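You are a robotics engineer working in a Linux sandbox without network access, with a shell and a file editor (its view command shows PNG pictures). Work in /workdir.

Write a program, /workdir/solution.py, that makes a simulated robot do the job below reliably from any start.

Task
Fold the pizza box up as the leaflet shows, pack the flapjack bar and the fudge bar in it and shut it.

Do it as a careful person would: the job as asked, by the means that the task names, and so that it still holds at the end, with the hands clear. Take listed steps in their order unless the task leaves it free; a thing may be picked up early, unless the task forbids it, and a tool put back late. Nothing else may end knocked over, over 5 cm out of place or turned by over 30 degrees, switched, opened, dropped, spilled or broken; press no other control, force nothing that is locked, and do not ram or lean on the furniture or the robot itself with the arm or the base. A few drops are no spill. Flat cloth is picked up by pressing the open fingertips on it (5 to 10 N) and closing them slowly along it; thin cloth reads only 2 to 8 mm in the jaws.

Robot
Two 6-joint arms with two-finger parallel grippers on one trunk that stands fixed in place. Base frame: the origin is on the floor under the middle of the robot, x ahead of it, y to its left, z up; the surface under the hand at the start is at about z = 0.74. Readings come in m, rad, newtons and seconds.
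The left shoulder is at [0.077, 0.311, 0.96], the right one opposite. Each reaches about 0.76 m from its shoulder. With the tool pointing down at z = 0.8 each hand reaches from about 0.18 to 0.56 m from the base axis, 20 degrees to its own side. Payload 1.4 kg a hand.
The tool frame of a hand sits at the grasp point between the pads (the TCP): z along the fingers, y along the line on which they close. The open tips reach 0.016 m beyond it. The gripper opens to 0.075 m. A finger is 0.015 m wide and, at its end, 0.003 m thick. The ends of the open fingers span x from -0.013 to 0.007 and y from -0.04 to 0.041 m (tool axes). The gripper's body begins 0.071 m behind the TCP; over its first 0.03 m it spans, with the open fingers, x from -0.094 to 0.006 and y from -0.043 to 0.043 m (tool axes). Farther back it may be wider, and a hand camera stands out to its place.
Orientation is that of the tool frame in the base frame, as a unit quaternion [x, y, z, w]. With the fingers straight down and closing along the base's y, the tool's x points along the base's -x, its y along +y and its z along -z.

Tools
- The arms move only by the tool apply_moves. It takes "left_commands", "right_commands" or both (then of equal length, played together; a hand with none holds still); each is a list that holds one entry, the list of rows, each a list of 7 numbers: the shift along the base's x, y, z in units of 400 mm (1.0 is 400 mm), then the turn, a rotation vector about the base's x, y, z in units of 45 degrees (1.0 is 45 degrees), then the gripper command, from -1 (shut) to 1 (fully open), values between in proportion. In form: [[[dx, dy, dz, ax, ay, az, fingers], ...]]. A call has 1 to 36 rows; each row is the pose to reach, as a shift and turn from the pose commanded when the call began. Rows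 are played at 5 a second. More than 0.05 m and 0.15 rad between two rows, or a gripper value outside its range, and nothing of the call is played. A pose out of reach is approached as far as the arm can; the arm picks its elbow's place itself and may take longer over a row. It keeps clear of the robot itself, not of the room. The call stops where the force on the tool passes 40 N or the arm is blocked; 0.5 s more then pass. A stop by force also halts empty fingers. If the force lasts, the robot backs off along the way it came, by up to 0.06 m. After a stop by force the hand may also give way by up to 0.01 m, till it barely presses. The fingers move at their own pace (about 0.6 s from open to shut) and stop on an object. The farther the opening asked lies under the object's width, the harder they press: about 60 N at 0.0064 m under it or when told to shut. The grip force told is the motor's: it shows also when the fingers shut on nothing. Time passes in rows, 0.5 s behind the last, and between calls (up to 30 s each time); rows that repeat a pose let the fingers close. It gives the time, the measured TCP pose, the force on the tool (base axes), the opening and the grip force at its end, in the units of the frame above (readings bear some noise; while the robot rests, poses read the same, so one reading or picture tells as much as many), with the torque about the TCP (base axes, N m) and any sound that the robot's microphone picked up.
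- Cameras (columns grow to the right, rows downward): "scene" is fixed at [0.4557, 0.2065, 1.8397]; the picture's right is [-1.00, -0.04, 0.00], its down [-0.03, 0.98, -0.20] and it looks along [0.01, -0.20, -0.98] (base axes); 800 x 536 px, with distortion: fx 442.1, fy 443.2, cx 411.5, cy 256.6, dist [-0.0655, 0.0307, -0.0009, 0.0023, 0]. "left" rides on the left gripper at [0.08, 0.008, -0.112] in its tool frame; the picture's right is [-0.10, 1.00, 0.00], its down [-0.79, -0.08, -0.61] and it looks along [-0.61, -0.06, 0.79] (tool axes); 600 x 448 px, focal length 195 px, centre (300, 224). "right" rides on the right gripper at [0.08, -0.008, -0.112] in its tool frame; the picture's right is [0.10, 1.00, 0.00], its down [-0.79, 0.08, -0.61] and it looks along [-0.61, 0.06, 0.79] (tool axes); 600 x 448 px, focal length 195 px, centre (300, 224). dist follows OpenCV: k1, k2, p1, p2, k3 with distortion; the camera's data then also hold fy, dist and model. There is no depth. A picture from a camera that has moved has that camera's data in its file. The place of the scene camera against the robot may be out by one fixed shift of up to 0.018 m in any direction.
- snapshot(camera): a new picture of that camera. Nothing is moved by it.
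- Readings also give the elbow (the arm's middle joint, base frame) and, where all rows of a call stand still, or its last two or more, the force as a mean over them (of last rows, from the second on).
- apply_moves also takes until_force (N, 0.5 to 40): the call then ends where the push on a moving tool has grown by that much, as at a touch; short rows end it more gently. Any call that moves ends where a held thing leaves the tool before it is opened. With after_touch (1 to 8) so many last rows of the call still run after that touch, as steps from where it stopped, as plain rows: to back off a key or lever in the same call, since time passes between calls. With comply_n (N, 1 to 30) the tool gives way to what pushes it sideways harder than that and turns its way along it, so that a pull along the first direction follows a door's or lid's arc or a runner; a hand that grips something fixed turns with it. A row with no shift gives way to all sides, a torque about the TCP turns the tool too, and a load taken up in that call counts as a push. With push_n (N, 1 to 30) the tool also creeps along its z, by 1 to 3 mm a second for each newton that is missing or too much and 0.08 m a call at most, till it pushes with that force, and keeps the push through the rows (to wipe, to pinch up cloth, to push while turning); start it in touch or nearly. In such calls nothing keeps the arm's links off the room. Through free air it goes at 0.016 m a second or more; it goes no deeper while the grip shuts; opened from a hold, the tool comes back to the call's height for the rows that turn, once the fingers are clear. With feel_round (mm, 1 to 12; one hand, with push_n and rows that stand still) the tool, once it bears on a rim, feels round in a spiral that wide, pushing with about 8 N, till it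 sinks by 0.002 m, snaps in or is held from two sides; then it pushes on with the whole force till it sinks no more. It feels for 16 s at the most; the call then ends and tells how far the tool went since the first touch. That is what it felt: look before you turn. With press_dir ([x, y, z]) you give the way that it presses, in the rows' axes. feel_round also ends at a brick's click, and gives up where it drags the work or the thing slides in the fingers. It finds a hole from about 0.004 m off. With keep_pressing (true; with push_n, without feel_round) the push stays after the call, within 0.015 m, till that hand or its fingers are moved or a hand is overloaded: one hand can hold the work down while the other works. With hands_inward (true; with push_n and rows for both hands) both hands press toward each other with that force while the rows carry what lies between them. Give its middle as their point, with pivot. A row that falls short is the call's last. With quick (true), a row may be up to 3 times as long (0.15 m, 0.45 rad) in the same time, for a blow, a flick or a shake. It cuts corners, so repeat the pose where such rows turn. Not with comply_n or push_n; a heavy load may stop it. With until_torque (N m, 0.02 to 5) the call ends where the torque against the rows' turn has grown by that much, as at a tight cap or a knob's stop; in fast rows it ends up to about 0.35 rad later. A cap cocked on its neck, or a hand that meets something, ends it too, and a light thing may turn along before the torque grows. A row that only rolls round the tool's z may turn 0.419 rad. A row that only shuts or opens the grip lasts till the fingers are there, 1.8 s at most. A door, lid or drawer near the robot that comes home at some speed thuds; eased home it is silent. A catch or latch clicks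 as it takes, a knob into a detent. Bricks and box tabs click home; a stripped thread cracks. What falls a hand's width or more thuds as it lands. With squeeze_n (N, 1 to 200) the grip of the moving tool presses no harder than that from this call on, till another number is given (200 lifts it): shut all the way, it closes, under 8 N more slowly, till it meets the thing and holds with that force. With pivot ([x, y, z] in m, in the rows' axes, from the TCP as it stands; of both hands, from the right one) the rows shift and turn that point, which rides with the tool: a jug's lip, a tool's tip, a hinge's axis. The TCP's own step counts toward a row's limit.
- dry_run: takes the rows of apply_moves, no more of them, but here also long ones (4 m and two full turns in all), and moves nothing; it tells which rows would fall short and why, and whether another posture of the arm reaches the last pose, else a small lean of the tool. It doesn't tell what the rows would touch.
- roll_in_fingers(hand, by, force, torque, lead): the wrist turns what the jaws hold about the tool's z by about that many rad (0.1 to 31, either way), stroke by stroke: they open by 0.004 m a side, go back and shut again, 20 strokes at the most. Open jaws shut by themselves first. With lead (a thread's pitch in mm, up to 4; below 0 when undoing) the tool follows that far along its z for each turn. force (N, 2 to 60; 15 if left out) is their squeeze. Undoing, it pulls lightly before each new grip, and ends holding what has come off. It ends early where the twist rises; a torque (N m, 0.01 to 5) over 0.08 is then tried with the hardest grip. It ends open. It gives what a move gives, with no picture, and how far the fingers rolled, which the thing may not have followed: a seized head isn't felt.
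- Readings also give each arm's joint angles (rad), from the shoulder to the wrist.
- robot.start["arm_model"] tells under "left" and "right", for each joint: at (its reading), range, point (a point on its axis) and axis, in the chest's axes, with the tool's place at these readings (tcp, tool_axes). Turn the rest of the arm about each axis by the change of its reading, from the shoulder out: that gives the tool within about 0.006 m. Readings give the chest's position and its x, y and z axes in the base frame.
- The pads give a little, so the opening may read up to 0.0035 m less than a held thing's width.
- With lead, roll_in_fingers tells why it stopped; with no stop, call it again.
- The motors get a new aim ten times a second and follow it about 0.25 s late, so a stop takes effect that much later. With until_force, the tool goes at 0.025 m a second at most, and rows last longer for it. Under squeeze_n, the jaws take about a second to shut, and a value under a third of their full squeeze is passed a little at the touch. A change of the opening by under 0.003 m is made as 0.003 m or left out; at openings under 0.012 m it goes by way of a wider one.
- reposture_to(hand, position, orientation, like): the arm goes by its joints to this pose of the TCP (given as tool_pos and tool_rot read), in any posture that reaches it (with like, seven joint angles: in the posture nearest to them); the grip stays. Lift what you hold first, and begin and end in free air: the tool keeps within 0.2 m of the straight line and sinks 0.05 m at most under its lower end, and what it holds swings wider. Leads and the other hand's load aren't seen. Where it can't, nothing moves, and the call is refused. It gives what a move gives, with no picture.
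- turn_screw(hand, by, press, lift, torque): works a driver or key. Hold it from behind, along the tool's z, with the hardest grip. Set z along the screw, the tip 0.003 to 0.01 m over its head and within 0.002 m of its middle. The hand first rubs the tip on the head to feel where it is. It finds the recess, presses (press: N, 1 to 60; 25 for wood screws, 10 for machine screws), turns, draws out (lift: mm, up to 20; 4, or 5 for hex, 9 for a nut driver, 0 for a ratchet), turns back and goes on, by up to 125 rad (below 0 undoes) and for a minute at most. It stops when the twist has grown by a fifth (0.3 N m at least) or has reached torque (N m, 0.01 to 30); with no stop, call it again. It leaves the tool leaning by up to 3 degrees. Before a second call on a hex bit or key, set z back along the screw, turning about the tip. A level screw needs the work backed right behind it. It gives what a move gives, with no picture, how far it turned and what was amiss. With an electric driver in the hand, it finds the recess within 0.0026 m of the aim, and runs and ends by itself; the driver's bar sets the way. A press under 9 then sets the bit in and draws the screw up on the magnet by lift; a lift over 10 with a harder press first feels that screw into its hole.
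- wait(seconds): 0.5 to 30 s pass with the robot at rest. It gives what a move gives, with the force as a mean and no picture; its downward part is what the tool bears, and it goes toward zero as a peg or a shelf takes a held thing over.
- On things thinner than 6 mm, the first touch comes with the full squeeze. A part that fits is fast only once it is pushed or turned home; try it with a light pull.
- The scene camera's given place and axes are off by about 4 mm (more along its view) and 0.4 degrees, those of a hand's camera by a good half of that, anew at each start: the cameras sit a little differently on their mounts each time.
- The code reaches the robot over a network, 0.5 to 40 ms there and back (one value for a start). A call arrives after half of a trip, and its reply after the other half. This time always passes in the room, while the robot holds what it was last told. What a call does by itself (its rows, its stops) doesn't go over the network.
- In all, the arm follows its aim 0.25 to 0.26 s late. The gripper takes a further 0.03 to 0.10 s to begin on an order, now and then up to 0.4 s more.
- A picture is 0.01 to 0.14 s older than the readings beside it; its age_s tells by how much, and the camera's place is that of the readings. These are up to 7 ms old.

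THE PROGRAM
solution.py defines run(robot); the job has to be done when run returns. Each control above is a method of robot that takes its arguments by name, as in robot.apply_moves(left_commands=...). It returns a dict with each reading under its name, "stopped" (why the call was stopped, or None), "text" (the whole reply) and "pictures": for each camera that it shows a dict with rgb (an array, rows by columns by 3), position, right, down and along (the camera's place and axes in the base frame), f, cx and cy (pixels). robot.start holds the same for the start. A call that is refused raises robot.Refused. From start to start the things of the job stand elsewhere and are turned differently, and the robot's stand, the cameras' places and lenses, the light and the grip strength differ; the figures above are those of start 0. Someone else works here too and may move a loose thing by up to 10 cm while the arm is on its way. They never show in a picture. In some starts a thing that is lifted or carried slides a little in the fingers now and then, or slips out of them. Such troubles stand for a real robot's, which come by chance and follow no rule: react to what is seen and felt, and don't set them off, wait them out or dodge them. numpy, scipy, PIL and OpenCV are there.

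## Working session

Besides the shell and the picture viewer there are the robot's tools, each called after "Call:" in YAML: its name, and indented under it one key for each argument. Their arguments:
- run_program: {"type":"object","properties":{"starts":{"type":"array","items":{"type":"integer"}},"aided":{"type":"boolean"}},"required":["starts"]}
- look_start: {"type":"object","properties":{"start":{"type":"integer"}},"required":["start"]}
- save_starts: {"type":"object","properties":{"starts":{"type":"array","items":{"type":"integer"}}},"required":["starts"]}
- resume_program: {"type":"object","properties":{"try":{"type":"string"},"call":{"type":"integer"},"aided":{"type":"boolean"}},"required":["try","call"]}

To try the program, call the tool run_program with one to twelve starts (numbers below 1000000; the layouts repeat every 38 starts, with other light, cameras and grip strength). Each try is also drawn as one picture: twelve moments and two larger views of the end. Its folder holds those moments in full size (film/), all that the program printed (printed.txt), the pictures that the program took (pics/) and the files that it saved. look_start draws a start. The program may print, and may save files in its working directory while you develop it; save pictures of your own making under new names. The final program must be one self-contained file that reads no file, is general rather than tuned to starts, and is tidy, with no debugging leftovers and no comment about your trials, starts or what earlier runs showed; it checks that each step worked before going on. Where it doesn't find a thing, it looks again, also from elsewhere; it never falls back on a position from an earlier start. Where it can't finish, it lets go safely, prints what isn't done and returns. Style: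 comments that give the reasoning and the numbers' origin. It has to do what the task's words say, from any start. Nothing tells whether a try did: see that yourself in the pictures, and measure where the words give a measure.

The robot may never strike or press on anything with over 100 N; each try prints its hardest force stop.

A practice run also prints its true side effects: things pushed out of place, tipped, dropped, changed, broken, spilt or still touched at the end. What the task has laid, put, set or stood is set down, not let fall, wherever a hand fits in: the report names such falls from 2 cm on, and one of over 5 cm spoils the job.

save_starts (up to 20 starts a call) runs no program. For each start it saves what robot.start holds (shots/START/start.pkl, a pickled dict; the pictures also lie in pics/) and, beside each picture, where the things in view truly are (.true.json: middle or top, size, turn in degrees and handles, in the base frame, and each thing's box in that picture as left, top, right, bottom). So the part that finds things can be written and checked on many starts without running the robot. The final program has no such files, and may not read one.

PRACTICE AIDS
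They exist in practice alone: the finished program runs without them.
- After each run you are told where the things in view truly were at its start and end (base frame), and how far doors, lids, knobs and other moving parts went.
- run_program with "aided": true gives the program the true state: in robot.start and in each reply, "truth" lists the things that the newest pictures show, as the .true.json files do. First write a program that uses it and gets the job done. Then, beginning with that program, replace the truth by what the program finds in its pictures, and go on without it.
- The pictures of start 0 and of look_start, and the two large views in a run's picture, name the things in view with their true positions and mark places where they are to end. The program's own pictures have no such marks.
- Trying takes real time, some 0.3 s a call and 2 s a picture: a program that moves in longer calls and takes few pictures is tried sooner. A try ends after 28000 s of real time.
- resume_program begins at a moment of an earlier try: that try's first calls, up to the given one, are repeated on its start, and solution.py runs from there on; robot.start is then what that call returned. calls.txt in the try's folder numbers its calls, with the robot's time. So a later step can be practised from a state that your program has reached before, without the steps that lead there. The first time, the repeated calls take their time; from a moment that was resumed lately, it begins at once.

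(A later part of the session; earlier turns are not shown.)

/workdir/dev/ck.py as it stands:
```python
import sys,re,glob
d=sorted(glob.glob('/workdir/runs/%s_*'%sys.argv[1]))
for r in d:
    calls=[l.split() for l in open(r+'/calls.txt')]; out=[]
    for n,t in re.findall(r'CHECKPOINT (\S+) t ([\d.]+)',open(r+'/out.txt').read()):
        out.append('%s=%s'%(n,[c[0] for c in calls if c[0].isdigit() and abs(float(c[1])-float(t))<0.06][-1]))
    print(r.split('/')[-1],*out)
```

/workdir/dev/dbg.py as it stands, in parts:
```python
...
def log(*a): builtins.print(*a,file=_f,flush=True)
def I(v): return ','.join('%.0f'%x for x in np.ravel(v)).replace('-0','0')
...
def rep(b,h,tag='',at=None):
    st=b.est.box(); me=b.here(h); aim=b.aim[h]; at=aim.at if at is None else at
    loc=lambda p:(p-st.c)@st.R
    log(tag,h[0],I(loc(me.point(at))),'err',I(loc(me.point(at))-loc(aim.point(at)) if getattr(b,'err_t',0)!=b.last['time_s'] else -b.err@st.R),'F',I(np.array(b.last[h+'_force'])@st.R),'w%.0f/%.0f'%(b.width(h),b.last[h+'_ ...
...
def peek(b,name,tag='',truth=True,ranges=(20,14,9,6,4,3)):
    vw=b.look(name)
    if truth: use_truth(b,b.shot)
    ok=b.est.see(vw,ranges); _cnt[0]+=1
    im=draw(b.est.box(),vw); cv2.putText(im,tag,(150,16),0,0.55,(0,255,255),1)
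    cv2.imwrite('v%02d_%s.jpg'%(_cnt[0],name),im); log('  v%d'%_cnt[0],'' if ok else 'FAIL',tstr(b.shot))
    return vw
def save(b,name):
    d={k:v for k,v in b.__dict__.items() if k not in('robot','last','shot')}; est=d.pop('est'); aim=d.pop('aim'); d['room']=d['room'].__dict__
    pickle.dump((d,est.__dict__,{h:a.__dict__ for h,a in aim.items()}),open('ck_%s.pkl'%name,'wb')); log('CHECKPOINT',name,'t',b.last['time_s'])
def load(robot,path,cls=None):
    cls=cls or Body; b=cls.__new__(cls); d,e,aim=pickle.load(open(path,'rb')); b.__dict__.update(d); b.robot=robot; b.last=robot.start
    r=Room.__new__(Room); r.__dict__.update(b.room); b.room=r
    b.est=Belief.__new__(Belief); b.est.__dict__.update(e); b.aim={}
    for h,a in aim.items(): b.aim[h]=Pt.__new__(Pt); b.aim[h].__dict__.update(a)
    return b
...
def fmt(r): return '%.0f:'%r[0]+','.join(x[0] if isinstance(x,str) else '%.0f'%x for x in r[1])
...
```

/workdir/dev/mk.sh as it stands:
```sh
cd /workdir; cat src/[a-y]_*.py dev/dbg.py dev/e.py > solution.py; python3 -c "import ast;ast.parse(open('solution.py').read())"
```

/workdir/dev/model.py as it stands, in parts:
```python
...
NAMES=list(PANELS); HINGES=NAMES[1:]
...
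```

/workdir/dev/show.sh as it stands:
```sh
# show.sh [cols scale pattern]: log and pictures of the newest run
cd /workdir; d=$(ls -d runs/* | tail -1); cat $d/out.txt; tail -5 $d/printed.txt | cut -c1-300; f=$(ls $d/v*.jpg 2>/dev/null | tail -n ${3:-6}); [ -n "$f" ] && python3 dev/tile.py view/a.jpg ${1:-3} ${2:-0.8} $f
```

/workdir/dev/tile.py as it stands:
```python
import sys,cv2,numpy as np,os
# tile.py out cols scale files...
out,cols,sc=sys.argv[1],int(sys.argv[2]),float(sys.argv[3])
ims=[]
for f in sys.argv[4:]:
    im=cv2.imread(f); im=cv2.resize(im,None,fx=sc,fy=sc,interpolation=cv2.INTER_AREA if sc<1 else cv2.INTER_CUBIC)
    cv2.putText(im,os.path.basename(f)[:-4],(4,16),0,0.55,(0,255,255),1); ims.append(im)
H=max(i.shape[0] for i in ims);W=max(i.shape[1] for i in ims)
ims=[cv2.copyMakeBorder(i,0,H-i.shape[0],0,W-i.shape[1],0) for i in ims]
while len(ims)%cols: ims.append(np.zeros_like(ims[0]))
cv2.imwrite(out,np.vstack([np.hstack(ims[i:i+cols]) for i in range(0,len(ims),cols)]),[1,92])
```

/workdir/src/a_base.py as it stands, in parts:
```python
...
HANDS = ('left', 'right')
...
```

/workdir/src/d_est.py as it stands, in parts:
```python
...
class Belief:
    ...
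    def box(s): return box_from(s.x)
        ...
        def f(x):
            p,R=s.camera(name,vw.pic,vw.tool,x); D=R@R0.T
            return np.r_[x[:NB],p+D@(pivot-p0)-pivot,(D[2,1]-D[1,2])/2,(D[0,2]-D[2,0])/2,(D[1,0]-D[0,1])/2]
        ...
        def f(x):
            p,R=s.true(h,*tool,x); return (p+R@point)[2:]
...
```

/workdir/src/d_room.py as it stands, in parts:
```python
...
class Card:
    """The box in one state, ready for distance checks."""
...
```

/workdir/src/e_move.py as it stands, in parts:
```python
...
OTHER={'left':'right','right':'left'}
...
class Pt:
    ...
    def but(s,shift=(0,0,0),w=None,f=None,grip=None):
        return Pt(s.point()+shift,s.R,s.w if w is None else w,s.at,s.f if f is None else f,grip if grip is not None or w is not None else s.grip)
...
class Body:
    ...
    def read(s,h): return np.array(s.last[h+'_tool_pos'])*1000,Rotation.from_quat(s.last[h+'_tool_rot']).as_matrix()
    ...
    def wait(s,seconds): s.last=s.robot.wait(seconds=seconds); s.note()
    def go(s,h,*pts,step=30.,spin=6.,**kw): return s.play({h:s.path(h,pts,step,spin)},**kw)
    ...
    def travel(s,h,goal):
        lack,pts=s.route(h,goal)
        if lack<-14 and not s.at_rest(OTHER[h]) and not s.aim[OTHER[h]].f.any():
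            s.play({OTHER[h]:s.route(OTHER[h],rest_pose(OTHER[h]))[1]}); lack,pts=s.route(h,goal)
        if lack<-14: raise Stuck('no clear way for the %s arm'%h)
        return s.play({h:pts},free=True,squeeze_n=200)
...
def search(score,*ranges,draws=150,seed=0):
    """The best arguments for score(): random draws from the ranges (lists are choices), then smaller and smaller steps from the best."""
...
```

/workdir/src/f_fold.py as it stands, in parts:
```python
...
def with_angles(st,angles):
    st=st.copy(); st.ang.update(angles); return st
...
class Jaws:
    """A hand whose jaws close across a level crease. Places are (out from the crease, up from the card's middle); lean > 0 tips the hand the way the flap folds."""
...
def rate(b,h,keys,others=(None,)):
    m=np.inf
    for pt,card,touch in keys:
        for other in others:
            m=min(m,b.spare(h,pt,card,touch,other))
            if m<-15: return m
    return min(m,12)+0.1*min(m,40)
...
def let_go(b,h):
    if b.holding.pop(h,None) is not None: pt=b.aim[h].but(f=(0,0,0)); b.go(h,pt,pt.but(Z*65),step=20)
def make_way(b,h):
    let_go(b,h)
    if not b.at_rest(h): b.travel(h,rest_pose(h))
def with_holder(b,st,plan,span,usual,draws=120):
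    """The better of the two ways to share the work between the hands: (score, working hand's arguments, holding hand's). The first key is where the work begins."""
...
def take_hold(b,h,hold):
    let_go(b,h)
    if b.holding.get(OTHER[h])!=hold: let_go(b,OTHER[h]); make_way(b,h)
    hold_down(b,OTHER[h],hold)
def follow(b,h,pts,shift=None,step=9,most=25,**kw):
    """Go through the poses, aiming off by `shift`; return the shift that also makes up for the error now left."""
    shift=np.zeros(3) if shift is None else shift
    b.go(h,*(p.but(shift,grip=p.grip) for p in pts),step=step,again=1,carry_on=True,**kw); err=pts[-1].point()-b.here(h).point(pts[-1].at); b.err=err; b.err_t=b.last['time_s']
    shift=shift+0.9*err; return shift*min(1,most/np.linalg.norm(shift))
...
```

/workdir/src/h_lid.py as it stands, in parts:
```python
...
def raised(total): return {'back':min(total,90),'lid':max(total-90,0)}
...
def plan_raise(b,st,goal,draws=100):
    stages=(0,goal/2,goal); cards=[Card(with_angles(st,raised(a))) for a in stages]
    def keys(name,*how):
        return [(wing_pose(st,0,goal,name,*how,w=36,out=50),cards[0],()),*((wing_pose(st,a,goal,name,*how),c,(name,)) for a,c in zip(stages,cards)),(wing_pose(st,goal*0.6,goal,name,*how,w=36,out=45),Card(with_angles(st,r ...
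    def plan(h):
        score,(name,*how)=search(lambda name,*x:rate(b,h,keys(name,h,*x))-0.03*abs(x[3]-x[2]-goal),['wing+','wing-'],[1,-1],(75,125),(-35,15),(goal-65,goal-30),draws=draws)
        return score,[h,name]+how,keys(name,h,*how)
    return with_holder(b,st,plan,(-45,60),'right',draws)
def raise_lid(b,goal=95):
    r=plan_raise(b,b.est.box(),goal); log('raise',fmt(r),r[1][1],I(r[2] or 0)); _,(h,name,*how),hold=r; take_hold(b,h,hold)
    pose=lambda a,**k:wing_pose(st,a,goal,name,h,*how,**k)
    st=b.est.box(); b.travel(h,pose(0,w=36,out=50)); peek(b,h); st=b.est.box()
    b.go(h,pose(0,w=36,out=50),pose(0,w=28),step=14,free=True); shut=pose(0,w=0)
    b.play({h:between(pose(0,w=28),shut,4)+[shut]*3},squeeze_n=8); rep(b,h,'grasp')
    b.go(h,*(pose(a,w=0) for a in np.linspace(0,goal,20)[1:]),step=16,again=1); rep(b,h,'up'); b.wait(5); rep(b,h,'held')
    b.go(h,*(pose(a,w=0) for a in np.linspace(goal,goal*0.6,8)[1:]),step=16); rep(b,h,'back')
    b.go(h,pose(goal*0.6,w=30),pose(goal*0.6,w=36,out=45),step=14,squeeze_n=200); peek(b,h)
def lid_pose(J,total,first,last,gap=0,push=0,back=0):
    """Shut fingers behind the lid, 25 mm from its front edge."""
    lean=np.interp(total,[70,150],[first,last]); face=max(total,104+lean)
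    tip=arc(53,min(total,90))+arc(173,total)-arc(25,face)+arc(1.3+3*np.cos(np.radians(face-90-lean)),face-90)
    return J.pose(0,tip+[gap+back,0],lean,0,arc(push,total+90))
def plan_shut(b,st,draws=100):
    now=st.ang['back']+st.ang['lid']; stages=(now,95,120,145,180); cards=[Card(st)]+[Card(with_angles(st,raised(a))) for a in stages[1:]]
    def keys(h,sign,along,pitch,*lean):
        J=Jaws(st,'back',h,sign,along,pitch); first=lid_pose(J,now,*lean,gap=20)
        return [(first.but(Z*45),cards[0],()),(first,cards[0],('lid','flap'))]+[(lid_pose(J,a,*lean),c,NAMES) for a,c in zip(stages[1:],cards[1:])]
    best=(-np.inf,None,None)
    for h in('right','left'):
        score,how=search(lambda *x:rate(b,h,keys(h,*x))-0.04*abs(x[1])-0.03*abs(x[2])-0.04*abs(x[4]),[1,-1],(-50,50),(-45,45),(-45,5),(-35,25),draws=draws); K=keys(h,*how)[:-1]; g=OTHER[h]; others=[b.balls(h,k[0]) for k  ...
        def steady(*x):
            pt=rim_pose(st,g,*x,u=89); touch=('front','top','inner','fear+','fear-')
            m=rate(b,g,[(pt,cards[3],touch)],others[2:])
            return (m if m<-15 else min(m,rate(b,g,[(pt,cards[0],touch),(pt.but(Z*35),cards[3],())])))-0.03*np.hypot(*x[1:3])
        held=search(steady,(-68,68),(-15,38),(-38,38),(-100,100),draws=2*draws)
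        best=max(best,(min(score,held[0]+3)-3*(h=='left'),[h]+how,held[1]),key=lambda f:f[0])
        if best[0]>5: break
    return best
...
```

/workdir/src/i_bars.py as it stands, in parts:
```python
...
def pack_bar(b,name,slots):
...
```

```bash
cd /workdir && python3 - <<'E'
s=open('src/h_lid.py').read()
s=s.replace("def raise_lid(b,goal=95):","def raise_lid(b,goal=65):").replace("(goal-65,goal-30)","(goal-55,goal-30)").replace("return with_holder(b,st,plan,(-45,60),'right',draws)","return with_holder(b,st,plan,(15,62),'right',draws)")
i=s.index("def plan_shut(b,st,draws=100):")
s=s[:i]+'''def lid_angle(st): return st.ang['back']+st.ang['lid']
def plan_swing(b,st,h,stages,draws=100):
    now=lid_angle(st); cards=[Card(st)]+[Card(with_angles(st,raised(a))) for a in stages]
    def keys(sign,along,pitch,*lean):
        J=Jaws(st,'back',h,sign,along,pitch); first=lid_pose(J,now,*lean,gap=20)
        return [(first.but(Z*45),cards[0],()),(first,cards[0],('lid','flap'))]+[(lid_pose(J,a,*lean),c,NAMES) for a,c in zip(stages,cards[1:])]
    score,how=search(lambda *x:rate(b,h,keys(*x))-0.04*abs(x[1])-0.03*abs(x[2])-0.04*abs(x[4])-0.2*max(x[3]+55-now,0),[1,-1],(-50,50),(-45,45),(-45,5),(-35,25),draws=draws)
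    return score,[h]+how,keys(*how)
def swing(b,h,how,stages):
    *how,first,last=how; st=b.est.box(); J=Jaws(st,'back',h,*how); pose=lambda a,**k:lid_pose(J,a,first,last,**k)
    b.travel(h,pose(lid_angle(st),gap=20).but(Z*45)); peek(b,h); st=b.est.box(); J=Jaws(st,'back',h,*how); now=lid_angle(st)
    shift=follow(b,h,[pose(now,gap=20)],step=14)
    for a in stages:
        shift=follow(b,h,[pose(t,push=1) for t in np.linspace(now,a,int((a-now)/5)+2)[1:]],shift*0.7,step=14 if a<150 else 7,most=10); now=a; rep(b,h,str(a))
    return pose
def stand_lid(b,goal=112):
    st=b.est.box(); r=with_holder(b,st,lambda h:plan_swing(b,st,h,(75,goal)),(15,62),'right'); log('stand',fmt(r),I(r[2] or 0)); _,(h,*how),hold=r; take_hold(b,h,hold)
    pose=swing(b,h,how,(75,goal)); b.wait(5); rep(b,h,'held')
    b.go(h,*(pose(a) for a in np.linspace(goal,55,8)),pose(55,gap=20),pose(55,gap=20).but(Z*45),step=18); peek(b,h)
def shut_lid(b):
    for k in HANDS: let_go(b,k)
    st=b.est.box(); r=max((plan_swing(b,st,h,(95,120,145,180)) for h in HANDS),key=lambda f:f[0]); log('shut',fmt(r)); h,*how=r[1]; make_way(b,OTHER[h])
    pose=swing(b,h,how,(95,120,145)); peek(b,h); b.x=(h,how); save(b,'145'); now=145; shift=np.zeros(3)
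    for a in(155,163,168,173,180):
        shift=follow(b,h,[pose(t,push=1) for t in np.linspace(now,a,3)[1:]],shift*0.7,step=7,most=8); now=a; rep(b,h,str(a))
    for f in(6,14):
        pt=pose(180,push=f); b.go(h,pt,pt,pt); rep(b,h,'f%d'%f)
    b.wait(5); peek(b,h); b.go(h,pose(180),pose(180).but(Z*15),step=5); rep(b,h,'eased'); b.go(h,pose(165),pose(140)); b.wait(3); peek(b,h)
'''
open('src/h_lid.py','w').write(s)
E
cat > dev/e.py <<'E'
def run(robot):
    b=load(robot,'/workdir/runs/049_start26/ck_over.pkl')
    raise_lid(b); stand_lid(b); save(b,'raised')
    slot=pack_bar(b,'flapjack',(0,90,180,270)); pack_bar(b,'fudge',[slot+180]); save(b,'packed')
    shut_lid(b)
E
sh dev/mk.sh
```

```text
(no output)
```

Call:
resume_program:
  try: "049_start26"
  call: 312
  aided: true

```text
start 26: the program crashed; ended at 820 s after 39 calls; force stops 1, the hardest at 40 N; side effects: stall flapjack is still touched; picture: runs/050_start26/film.png
truly, at the start (base frame, m): pizza box middle [0.404, -0.175, 0.741], turned 175.0 degrees; flapjack bar middle [0.431, 0.183, 0.748], turned 121.0 degrees; pizza box inside top [0.404, -0.176, 0.743], turned 175.0 degrees; fudge bar middle [0.575, 0.191, 0.748], turned 79.0 degrees; pizza box right side middle [0.292, -0.164, 0.741], turned to -0.0 degrees (shut 90.0, open 0.0); pizza box right front ear middle [0.303, -0.047, 0.741], turned to -0.0 degrees (shut 90.0, open 0.0); pizza box right back ear middle [0.281, -0.281, 0.741], turned to 0.0 degrees (shut 90.0, open 0.0); pizza box front wall middle [0.416, -0.057, 0.741], turned to -0.0 degrees (shut 90.0, open 0.0); pizza box wall top middle [0.419, -0.027, 0.741], turned to -0.0 degrees (shut 90.0, open 0.0); pizza box back wall middle [0.393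, -0.292, 0.741], turned to -0.0 degrees (shut 90.0, open 0.0); pizza box inner wall middle [0.421, 0.002, 0.741], turned to -0.0 degrees (shut 90.0, open 0.0); pizza box left side middle [0.517, -0.185, 0.741], turned to 0.0 degrees (shut 90.0, open 0.0); pizza box left front ear middle [0.528, -0.068, 0.741], turned to -0.0 degrees (shut 90.0, open 0.0); pizza box right lid wing middle [0.28, -0.399, 0.741], turned to 0.0 degrees (shut 90.0, open 0.0); pizza box left back ear middle [0.506, -0.302, 0.741], turned to 0.0 degrees (shut 90.0, open 0.0); pizza box lid middle [0.382, -0.405, 0.741], turned to 0.0 degrees (shut 90.0, open 0.0)
truly, at the end (base frame, m): pizza box middle [0.386, -0.2, 0.741], turned 169.0 degrees; flapjack bar middle [0.364, -0.178, 0.751], turned 162.0 degrees; pizza box inside top [0.385, -0.201, 0.743], turned 169.0 degrees; fudge bar middle [0.575, 0.191, 0.748], turned 79.0 degrees; pizza box right side middle [0.3, -0.183, 0.768], turned to 88.5 degrees (shut 90.0, open 0.0); pizza box inner wall middle [0.402, -0.116, 0.77], turned to 101.1 degrees (shut 90.0, open 0.0); pizza box front wall middle [0.403, -0.109, 0.768], turned to 89.6 degrees (shut 90.0, open 0.0); pizza box wall top middle [0.402, -0.113, 0.795], turned to 77.9 degrees (shut 90.0, open 0.0); pizza box right back ear middle [0.311, -0.281, 0.769], turned to 79.1 degrees (shut 90.0, open 0.0); pizza box left side middle [0.471, -0.216, 0.768], turned to 88.5 degrees (shut 90.0, open 0.0); pizza box back wall middle [0.363, -0.315, 0.747], turned to 11.6 degrees (shut 90.0, open 0.0); pizza box left back ear middle [0.425, -0.303, 0.769], turned to 79.3 degrees (shut 90.0, open 0.0); pizza box right lid wing middle [0.266, -0.391, 0.816], turned to 91.7 degrees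 (shut 90.0, open 0.0); pizza box lid flap middle [0.333, -0.472, 0.856], turned to 102.0 degrees (shut 90.0, open 0.0); pizza box lid middle [0.344, -0.414, 0.796], turned to 18.9 degrees (shut 90.0, open 0.0); pizza box left lid wing middle [0.426, -0.422, 0.816], turned to 90.1 degrees (shut 90.0, open 0.0)
truly, parts that move: pizza box right side turns from 90 (shut) to 0 (open) degrees: -0 at the start, -0 to 88.8 on the way, 88.5 at the end; pizza box right front ear turns from 90 (shut) to 0 (open) degrees: -0 at the start, -0 to 90 on the way, 89.9 at the end; pizza box right back ear turns from 90 (shut) to 0 (open) degrees: 0 at the start, 0 to 84.9 on the way, 79.1 at the end; pizza box front wall turns from 90 (shut) to 0 (open) degrees: -0 at the start, -0 to 89.6 on the way, 89.6 at the end; pizza box wall top turns from 90 (shut) to 0 (open) degrees: -0 at the start, -0 to 80.3 on the way, 77.9 at the end; pizza box back wall turns from 90 (shut) to 0 (open) degrees: -0 at the start, -0 to 42.3 on the way, 11.6 at the end; pizza box inner wall turns from 90 (shut) to 0 (open) degrees: -0 at the start, -0 to 101.1 on the way, 101.1 at the end; pizza box left side turns from 90 (shut) to 0 (open) degrees: 0 at the start, 0 to 88.7 on the way, 88.5 at the end
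Traceback (most recent call last):
  File "solution.py", line 1181, in run
    slot=pack_bar(b,'flapjack',(0,90,180,270)); pack_bar(b,'fudge',[slot+180]); save(b,'packed')
                                                ~~~~~~~~^^^^^^^^^^^^^^^^^^^^^^
  File "solution.py", line 1073, in pack_bar
    b.travel(h,pick(OPEN,up=60)); vw=peek(b,h); log('bar',I1(find_bar(vw,name)),I(lies))
    ~~~~~~~~^^^^^^^^^^^^^^^^^^^^
  File "solution.py", line 687, in travel
    if lack<-14: raise Stuck('no clear way for the %s arm'%h)
                 ^^^^^^^^^^^^^^^^^^^^^^^^^^^^^^^^^^^^^^^^^^^^
<run_path>.Stuck: no clear way for the left arm
```

```bash
cd /workdir && sh dev/show.sh 3 0.8 3 | grep -v '^bar\|^down\|^grip\|^over\|^set'; python3 dev/ck.py 050
```

```text
raise 11:r,w,1,77,-32,29 wing- 33,40,18,8,19
hold l 39,45,0 err 7,5,-3 F 1,2,20 w0/0 | front=90 top=80 inner=99 flap=102 side+=89 side-=89 bear+=78 bear-=78 wing+=92 wing-=90 B407,-120,89
  v1  
grasp r -221,-80,28 err 1,2,-1 F 0,2,1 w3/11 | 
up r -131,-87,119 err -9,-5,-12 F -7,5,-4 w3/11 | top=78 inner=101 back=25 lid=43 bear+=80 bear-=80 wing-=88 TILT3
held r -126,-86,120 err -4,-4,-12 F -4,1,-3 w3/10 | back=42 lid=29 bear+=85 bear-=85
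back r -173,-87,99 err 3,-5,-6 F 2,-6,-3 w3/10 | back=26 lid=20 bear+=81 bear-=81 wing-=90
  v2  back=12 lid=13 bear+=79 bear-=80
stand 11:r,-1,-0,-10,-30,2 40,-11,17,-21,-49
hold l 49,-8,-1 err 8,3,-4 F 4,3,21 w0/0 | 
  v3  fear+=90
75 r -147,-1,192 err 1,0,-3 F -3,-3,1 w0/36 | lid=62 bear+=81
112 r -36,2,192 err 3,3,-1 F -2,6,-2 w0/37 | lid=19 bear+=79
held r -36,2,192 err 4,1,-2 F -1,3,-1 w0/36 | 
  v4  
CHECKPOINT raised t 792.7
flapjack 6:l,180,-1,-1,1,-37,0
  v5  
  v6  
  v7  
fudge -7:l,360,1,-1,-0,-35,-4
    ~~~~~~~~^^^^^^^^^^^^^^^^^^^^
  File "solution.py", line 687, in travel
    if lack<-14: raise Stuck('no clear way for the %s arm'%h)
                 ^^^^^^^^^^^^^^^^^^^^^^^^^^^^^^^^^^^^^^^^^^^^
<run_path>.Stuck: no clear way for the left arm
050_start26 raised=336
```

View /workdir/view/a.jpg

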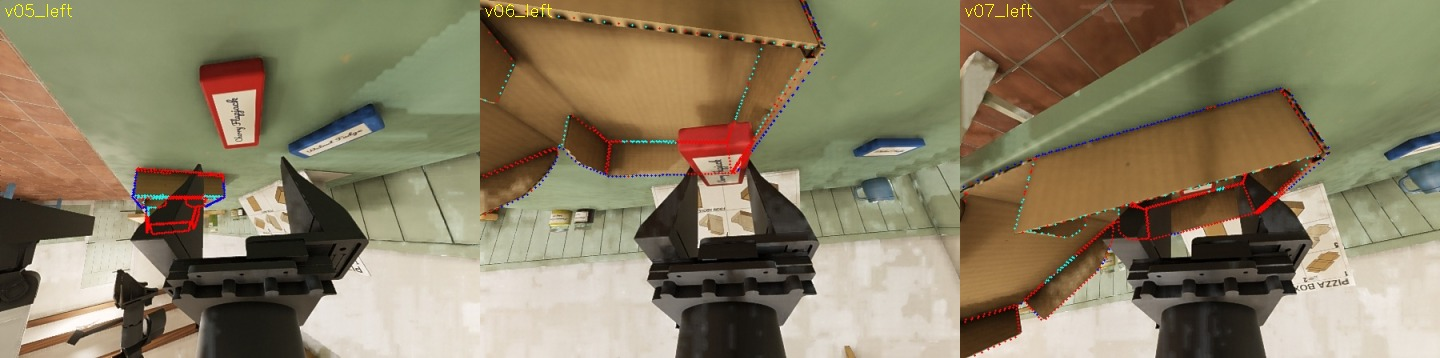

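```bash
cd /workdir; ls; wc -l src/*.py dev/*.py; ls runs | tail -8
```

```text
dev
pics
runs
shots
solution.py
src
start0
view
   126 src/a_base.py
    62 src/b_box.py
   127 src/c_see.py
   130 src/c_tour.py
    70 src/d_est.py
    60 src/d_room.py
   127 src/e_move.py
   257 src/f_fold.py
    34 src/g_place.py
    57 src/h_lid.py
    31 src/i_bars.py
    12 dev/chain.py
     7 dev/ck.py
    96 dev/dbg.py
     5 dev/e.py
   153 dev/fit.py
    20 dev/geo.py
     6 dev/leaf.py
    96 dev/lib.py
    69 dev/model.py
    19 dev/mont.py
    10 dev/off.py
    15 dev/t1.py
    10 dev/t10.py
     6 dev/t11.py
    18 dev/t12.py
    37 dev/t13.py
    23 dev/t14.py
    44 dev/t2.py
    22 dev/t3.py
    15 dev/t4.py
    16 dev/t5.py
    13 dev/t6.py
    13 dev/t7.py
    20 dev/t8.py
    17 dev/t9.py
    11 dev/tile.py
    48 dev/tmpl.py
    15 dev/top.py
  1917 total
043_start26
044_start26
045_start26
046_start26
047_start26
048_start26
049_start26
050_start26
```

```bash
cd /workdir; cat src/a_base.py src/b_box.py
```

```text
import re

import numpy as np
import cv2
from scipy.spatial.transform import Rotation

X, Y, Z = np.eye(3)
TABLE = 740.0


def turn(vec):
    """Rotation matrix of a rotation vector in radians."""
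    a = np.linalg.norm(vec)
    if a < 1e-12:
        return np.eye(3)
    x, y, z = np.asarray(vec) / a
    K = np.array([[0, -z, y], [z, 0, -x], [-y, x, 0]])
    return np.eye(3) + np.sin(a) * K + (1 - np.cos(a)) * K @ K


def rot(axis, degrees):
    return turn(np.asarray(axis, float) * np.radians(degrees))


def rotvec(R):
    return Rotation.from_matrix(R).as_rotvec()


def unit(v):
    return np.asarray(v, float) / (np.linalg.norm(v) + 1e-12)


def cross(a, b):
    return np.array([a[1] * b[2] - a[2] * b[1], a[2] * b[0] - a[0] * b[2], a[0] * b[1] - a[1] * b[0]])


def heading(degrees):
    return np.array([np.cos(np.radians(degrees)), np.sin(np.radians(degrees)), 0.0])


def azimuth(v):
    return np.degrees(np.arctan2(v[1], v[0]))


def wrap(degrees):
    return (degrees + 180) % 360 - 180


def ramp(x, a, b):
    t = np.clip((x - a) / (b - a), 0, 1)
    return t * t * (3 - 2 * t)


# ---------------------------------------------------------------- the arms
# Link lengths and joint ranges are those of robot.start["arm_model"].
HANDS = ('left', 'right')
SIDE = {'left': 1, 'right': -1}
UPPER, FORE, FORE_BEND, WRIST = 264.0, 252.3, 0.2401, 73.7
TOOL = np.array([44.0, 0.0, 166.6])
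Q_LOW = np.array([-2.58, -1.536, 0.40, -1.536, 0.035, -2.059])
Q_HIGH = np.array([2.58, 2.059, 3.054, 1.536, 3.107, 2.059])
TIP = np.array([4.0, 0.0, 16.0])
OPEN = 75.0


def shoulder(hand):
    return np.array([60.0, 300.0 * SIDE[hand], 960.0])


def forward(hand, q):
    """TCP, tool axes, and a point on and the axis of each joint."""
    s = -SIDE[hand]
    out = np.array([np.cos(s * q[0]), np.sin(s * q[0]), 0.0])
    side = np.array([-out[1], out[0], 0.0])

    def link(a):
        return np.sin(a) * out + np.cos(a) * Z

    p0 = shoulder(hand)
    p1 = p0 + 20 * out
    p2 = p1 + UPPER * link(q[1])
    p3 = p2 + FORE * link(q[1] + q[2] - FORE_BEND)
    a = q[1] + q[2] + q[3]
    p4 = p3 + WRIST * link(a)
    x0 = link(a + np.pi / 2)
    b, c = s * (q[4] - np.pi / 2), s * q[5]
    z = np.cos(b) * link(a) - np.sin(b) * side
    y0 = np.cos(b) * side + np.sin(b) * link(a)
    R = np.array([np.cos(c) * x0 + np.sin(c) * y0, np.cos(c) * y0 - np.sin(c) * x0, z]).T
    return p4 + R @ TOOL, R, np.array([p0, p1, p2, p3, p4, p4]), np.array([s * Z, side, side, side, s * x0, s * z])


def inverse(hand, p, R):
    """Joint angles for a TCP pose, elbow up; out of reach, the elbow comes out straight."""
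    s = -SIDE[hand]
    w = p - R @ TOOL - shoulder(hand)
    az = np.arctan2(w[1], w[0])
    out = np.array([np.cos(az), np.sin(az), 0.0])
    z = R[:, 2]
    b = np.arcsin(np.clip(z[1] * out[0] - z[0] * out[1], -1, 1))
    a = np.arctan2(z @ out, z[2]) % (2 * np.pi)
    r, h = np.hypot(w[0], w[1]) - 20 - WRIST * np.sin(a), w[2] - WRIST * np.cos(a)
    e = np.arccos(np.clip((r * r + h * h - UPPER ** 2 - FORE ** 2) / (2 * UPPER * FORE), -1, 1))
    q1 = np.arctan2(r, h) - np.arctan2(FORE * np.sin(e), UPPER + FORE * np.cos(e))
    x0 = np.cos(a) * out - np.sin(a) * Z
    c = np.arctan2(R[:, 0] @ cross(z, x0), R[:, 0] @ x0)
    return np.array([s * az, q1, e + FORE_BEND, a - q1 - e - FORE_BEND, np.pi / 2 - s * b, s * c])


def joint_margin(q):
    return float(np.minimum(q - Q_LOW, Q_HIGH - q).min())


def weight_torque(points, axes, R):
    """Torque (N m) of the links' weight on joints 2 to 5, from rough link masses."""
    torque = np.zeros(6)
    for kg, at, n in ((1.3, (points[1] + points[2]) / 2, 2), (1.0, (points[2] + points[3]) / 2, 3),
                      (0.45, points[4], 4), (0.9, points[4] + 70 * R[:, 2], 5)):
        d = at - points[:n]
        torque[:n] -= 9.81e-3 * kg * (axes[:n, 0] * d[:, 1] - axes[:n, 1] * d[:, 0])
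    return torque[1:5]


def pointing(az, tilt=0.0, roll=0.0):
    """Tool axes: fingers leaning `tilt` degrees from straight down toward azimuth `az`, then rolled."""
    return rot(Z, az) @ rot(Y, -tilt) @ np.diag([-1.0, 1.0, -1.0]) @ rot(Z, -roll)
THICK=2.6
def mirror(poly): return [(u,-v) for u,v in poly][::-1]
def sym(half): return half+mirror(half)
_side=[(88.2,86.6),(88.2,139.6),(-88.2,139.6),(-88.2,86.6)]
_ear=[(88.2,89.5),(148.2,89.5),(148.2,127),(129.5,137),(88.2,137)]
_bear=[(-u,v) for u,v in _ear][::-1]
_wing=[(-150,82),(-153,93),(-163,105),(-180,119),(-199,127.3),(-294,127.3),(-309,82)]
# name: parent, point on hinge, direction away from parent, outline
PANELS={
 'base':(None,(0,0),(1,0),sym([(91.6,86.6),(-91.6,86.6)])),
 'front':('base',(91.6,0),(1,0),sym([(144.6,87),(91.6,87)])),
 'top':('front',(144.6,0),(1,0),sym([(151.5,83.5),(144.6,83.5)])),
 'inner':('top',(151.5,0),(1,0),sym([(203.8,81),(151.5,83.5)])),
 'back':('base',(-91.6,0),(-1,0),sym([(-91.6,87),(-144.6,87)])),
 'lid':('back',(-144.6,0),(-1,0),sym([(-144.6,82),(-317.6,82)])),
 'flap':('lid',(-317.6,0),(-1,0),sym([(-317.6,77),(-362.5,64.5)])),
}
for _n,_f,_s in(('+',list,1),('-',mirror,-1)):
    PANELS['side'+_n]=('base',(0,86.6*_s),(0,_s),_f(_side))
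    PANELS['fear'+_n]=('side'+_n,(88.2,0),(1,0),_f(_ear))
    PANELS['bear'+_n]=('side'+_n,(-88.2,0),(-1,0),_f(_bear))
    PANELS['wing'+_n]=('lid',(0,82*_s),(0,_s),_f(_wing))
NAMES=list(PANELS); HINGES=NAMES[1:]
TRUE={'front':'front wall','top':'wall top','inner':'inner wall','back':'back wall','lid':'lid','flap':'lid flap','side+':'right side','side-':'left side','fear+':'right front ear','fear-':'left front ear','bear+':'right back ear','bear-':'left back ear','wing+':'right lid wing','wing-':'left lid wing'}
def frames(ang):
    "pose of each panel in box frame (mm); flat coordinates have z=0 in the card's middle"
    F={'base':(np.eye(3),np.array([0,0,THICK/2]))}
    for n in HINGES:
        par,p,d,_=PANELS[n]; a=np.radians(ang.get(n,0)); c,s=np.cos(a),np.sin(a)
        d=np.array([*d,0.]); z=np.array([0,0,1.]); p=np.array([*p,0.])
        R=np.eye(3)+(c-1)*(np.outer(d,d)+np.outer(z,z))+s*(np.outer(z,d)-np.outer(d,z))
        Rp,tp=F[par]; F[n]=(Rp@R,tp+Rp@(p-R@p))
    return F
def _samples(step=5.):
    out=[]
    for i,n in enumerate(NAMES):
        P=np.array(PANELS[n][3],float)
        for a,b in zip(P,np.roll(P,-1,0)):
            L=np.linalg.norm(b-a); t=(b-a)/L; k=max(1,int(L/step))
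            for s in (np.arange(k)+0.5)/k: out.append([i,*(a+(b-a)*s),t[0],t[1]])
    return np.array(out)
SAMP=_samples()
POLY=[np.array(PANELS[n][3],float) for n in NAMES]
def cam_of(pic):
    return np.array(pic['position'],float),_ortho(np.c_[pic['right'],pic['down'],pic['along']])
def _ortho(R):
    U,_,V=np.linalg.svd(R); return U@V
def pix(pic,d):
    z=np.maximum(d[...,2],1e-6); x=d[...,0]/z; y=d[...,1]/z
    if 'dist' in pic:
        k1,k2,p1,p2,k3=pic['dist']; r2=np.minimum(x*x+y*y,2); k=1+k1*r2+k2*r2*r2+k3*r2**3
        x,y=x*k+2*p1*x*y+p2*(r2+2*x*x),y*k+p1*(r2+2*y*y)+2*p2*x*y
    return np.stack([pic['f']*x+pic['cx']-0.5,pic.get('fy',pic['f'])*y+pic['cy']-0.5],-1)
def hits(F,o,D):
    "ray parameter at which rays o+t*D meet each panel (inf: miss)"
    out=np.full((len(NAMES),len(D)),np.inf)
    for i,n in enumerate(NAMES):
        R,t=F[n]; ol=(o-t)@R; Dl=D@R; s=-ol[2]/np.where(abs(Dl[:,2])<1e-9,1e-9,Dl[:,2])
        q=ol[:2]+s[:,None]*Dl[:,:2]; P=POLY[i]; E=np.roll(P,-1,0)-P
        ins=((q[:,None,1]-P[:,1])*E[:,0]-(q[:,None,0]-P[:,0])*E[:,1]>=0).all(1)&(s>0)
        out[i,ins]=s[ins]
    return out
```

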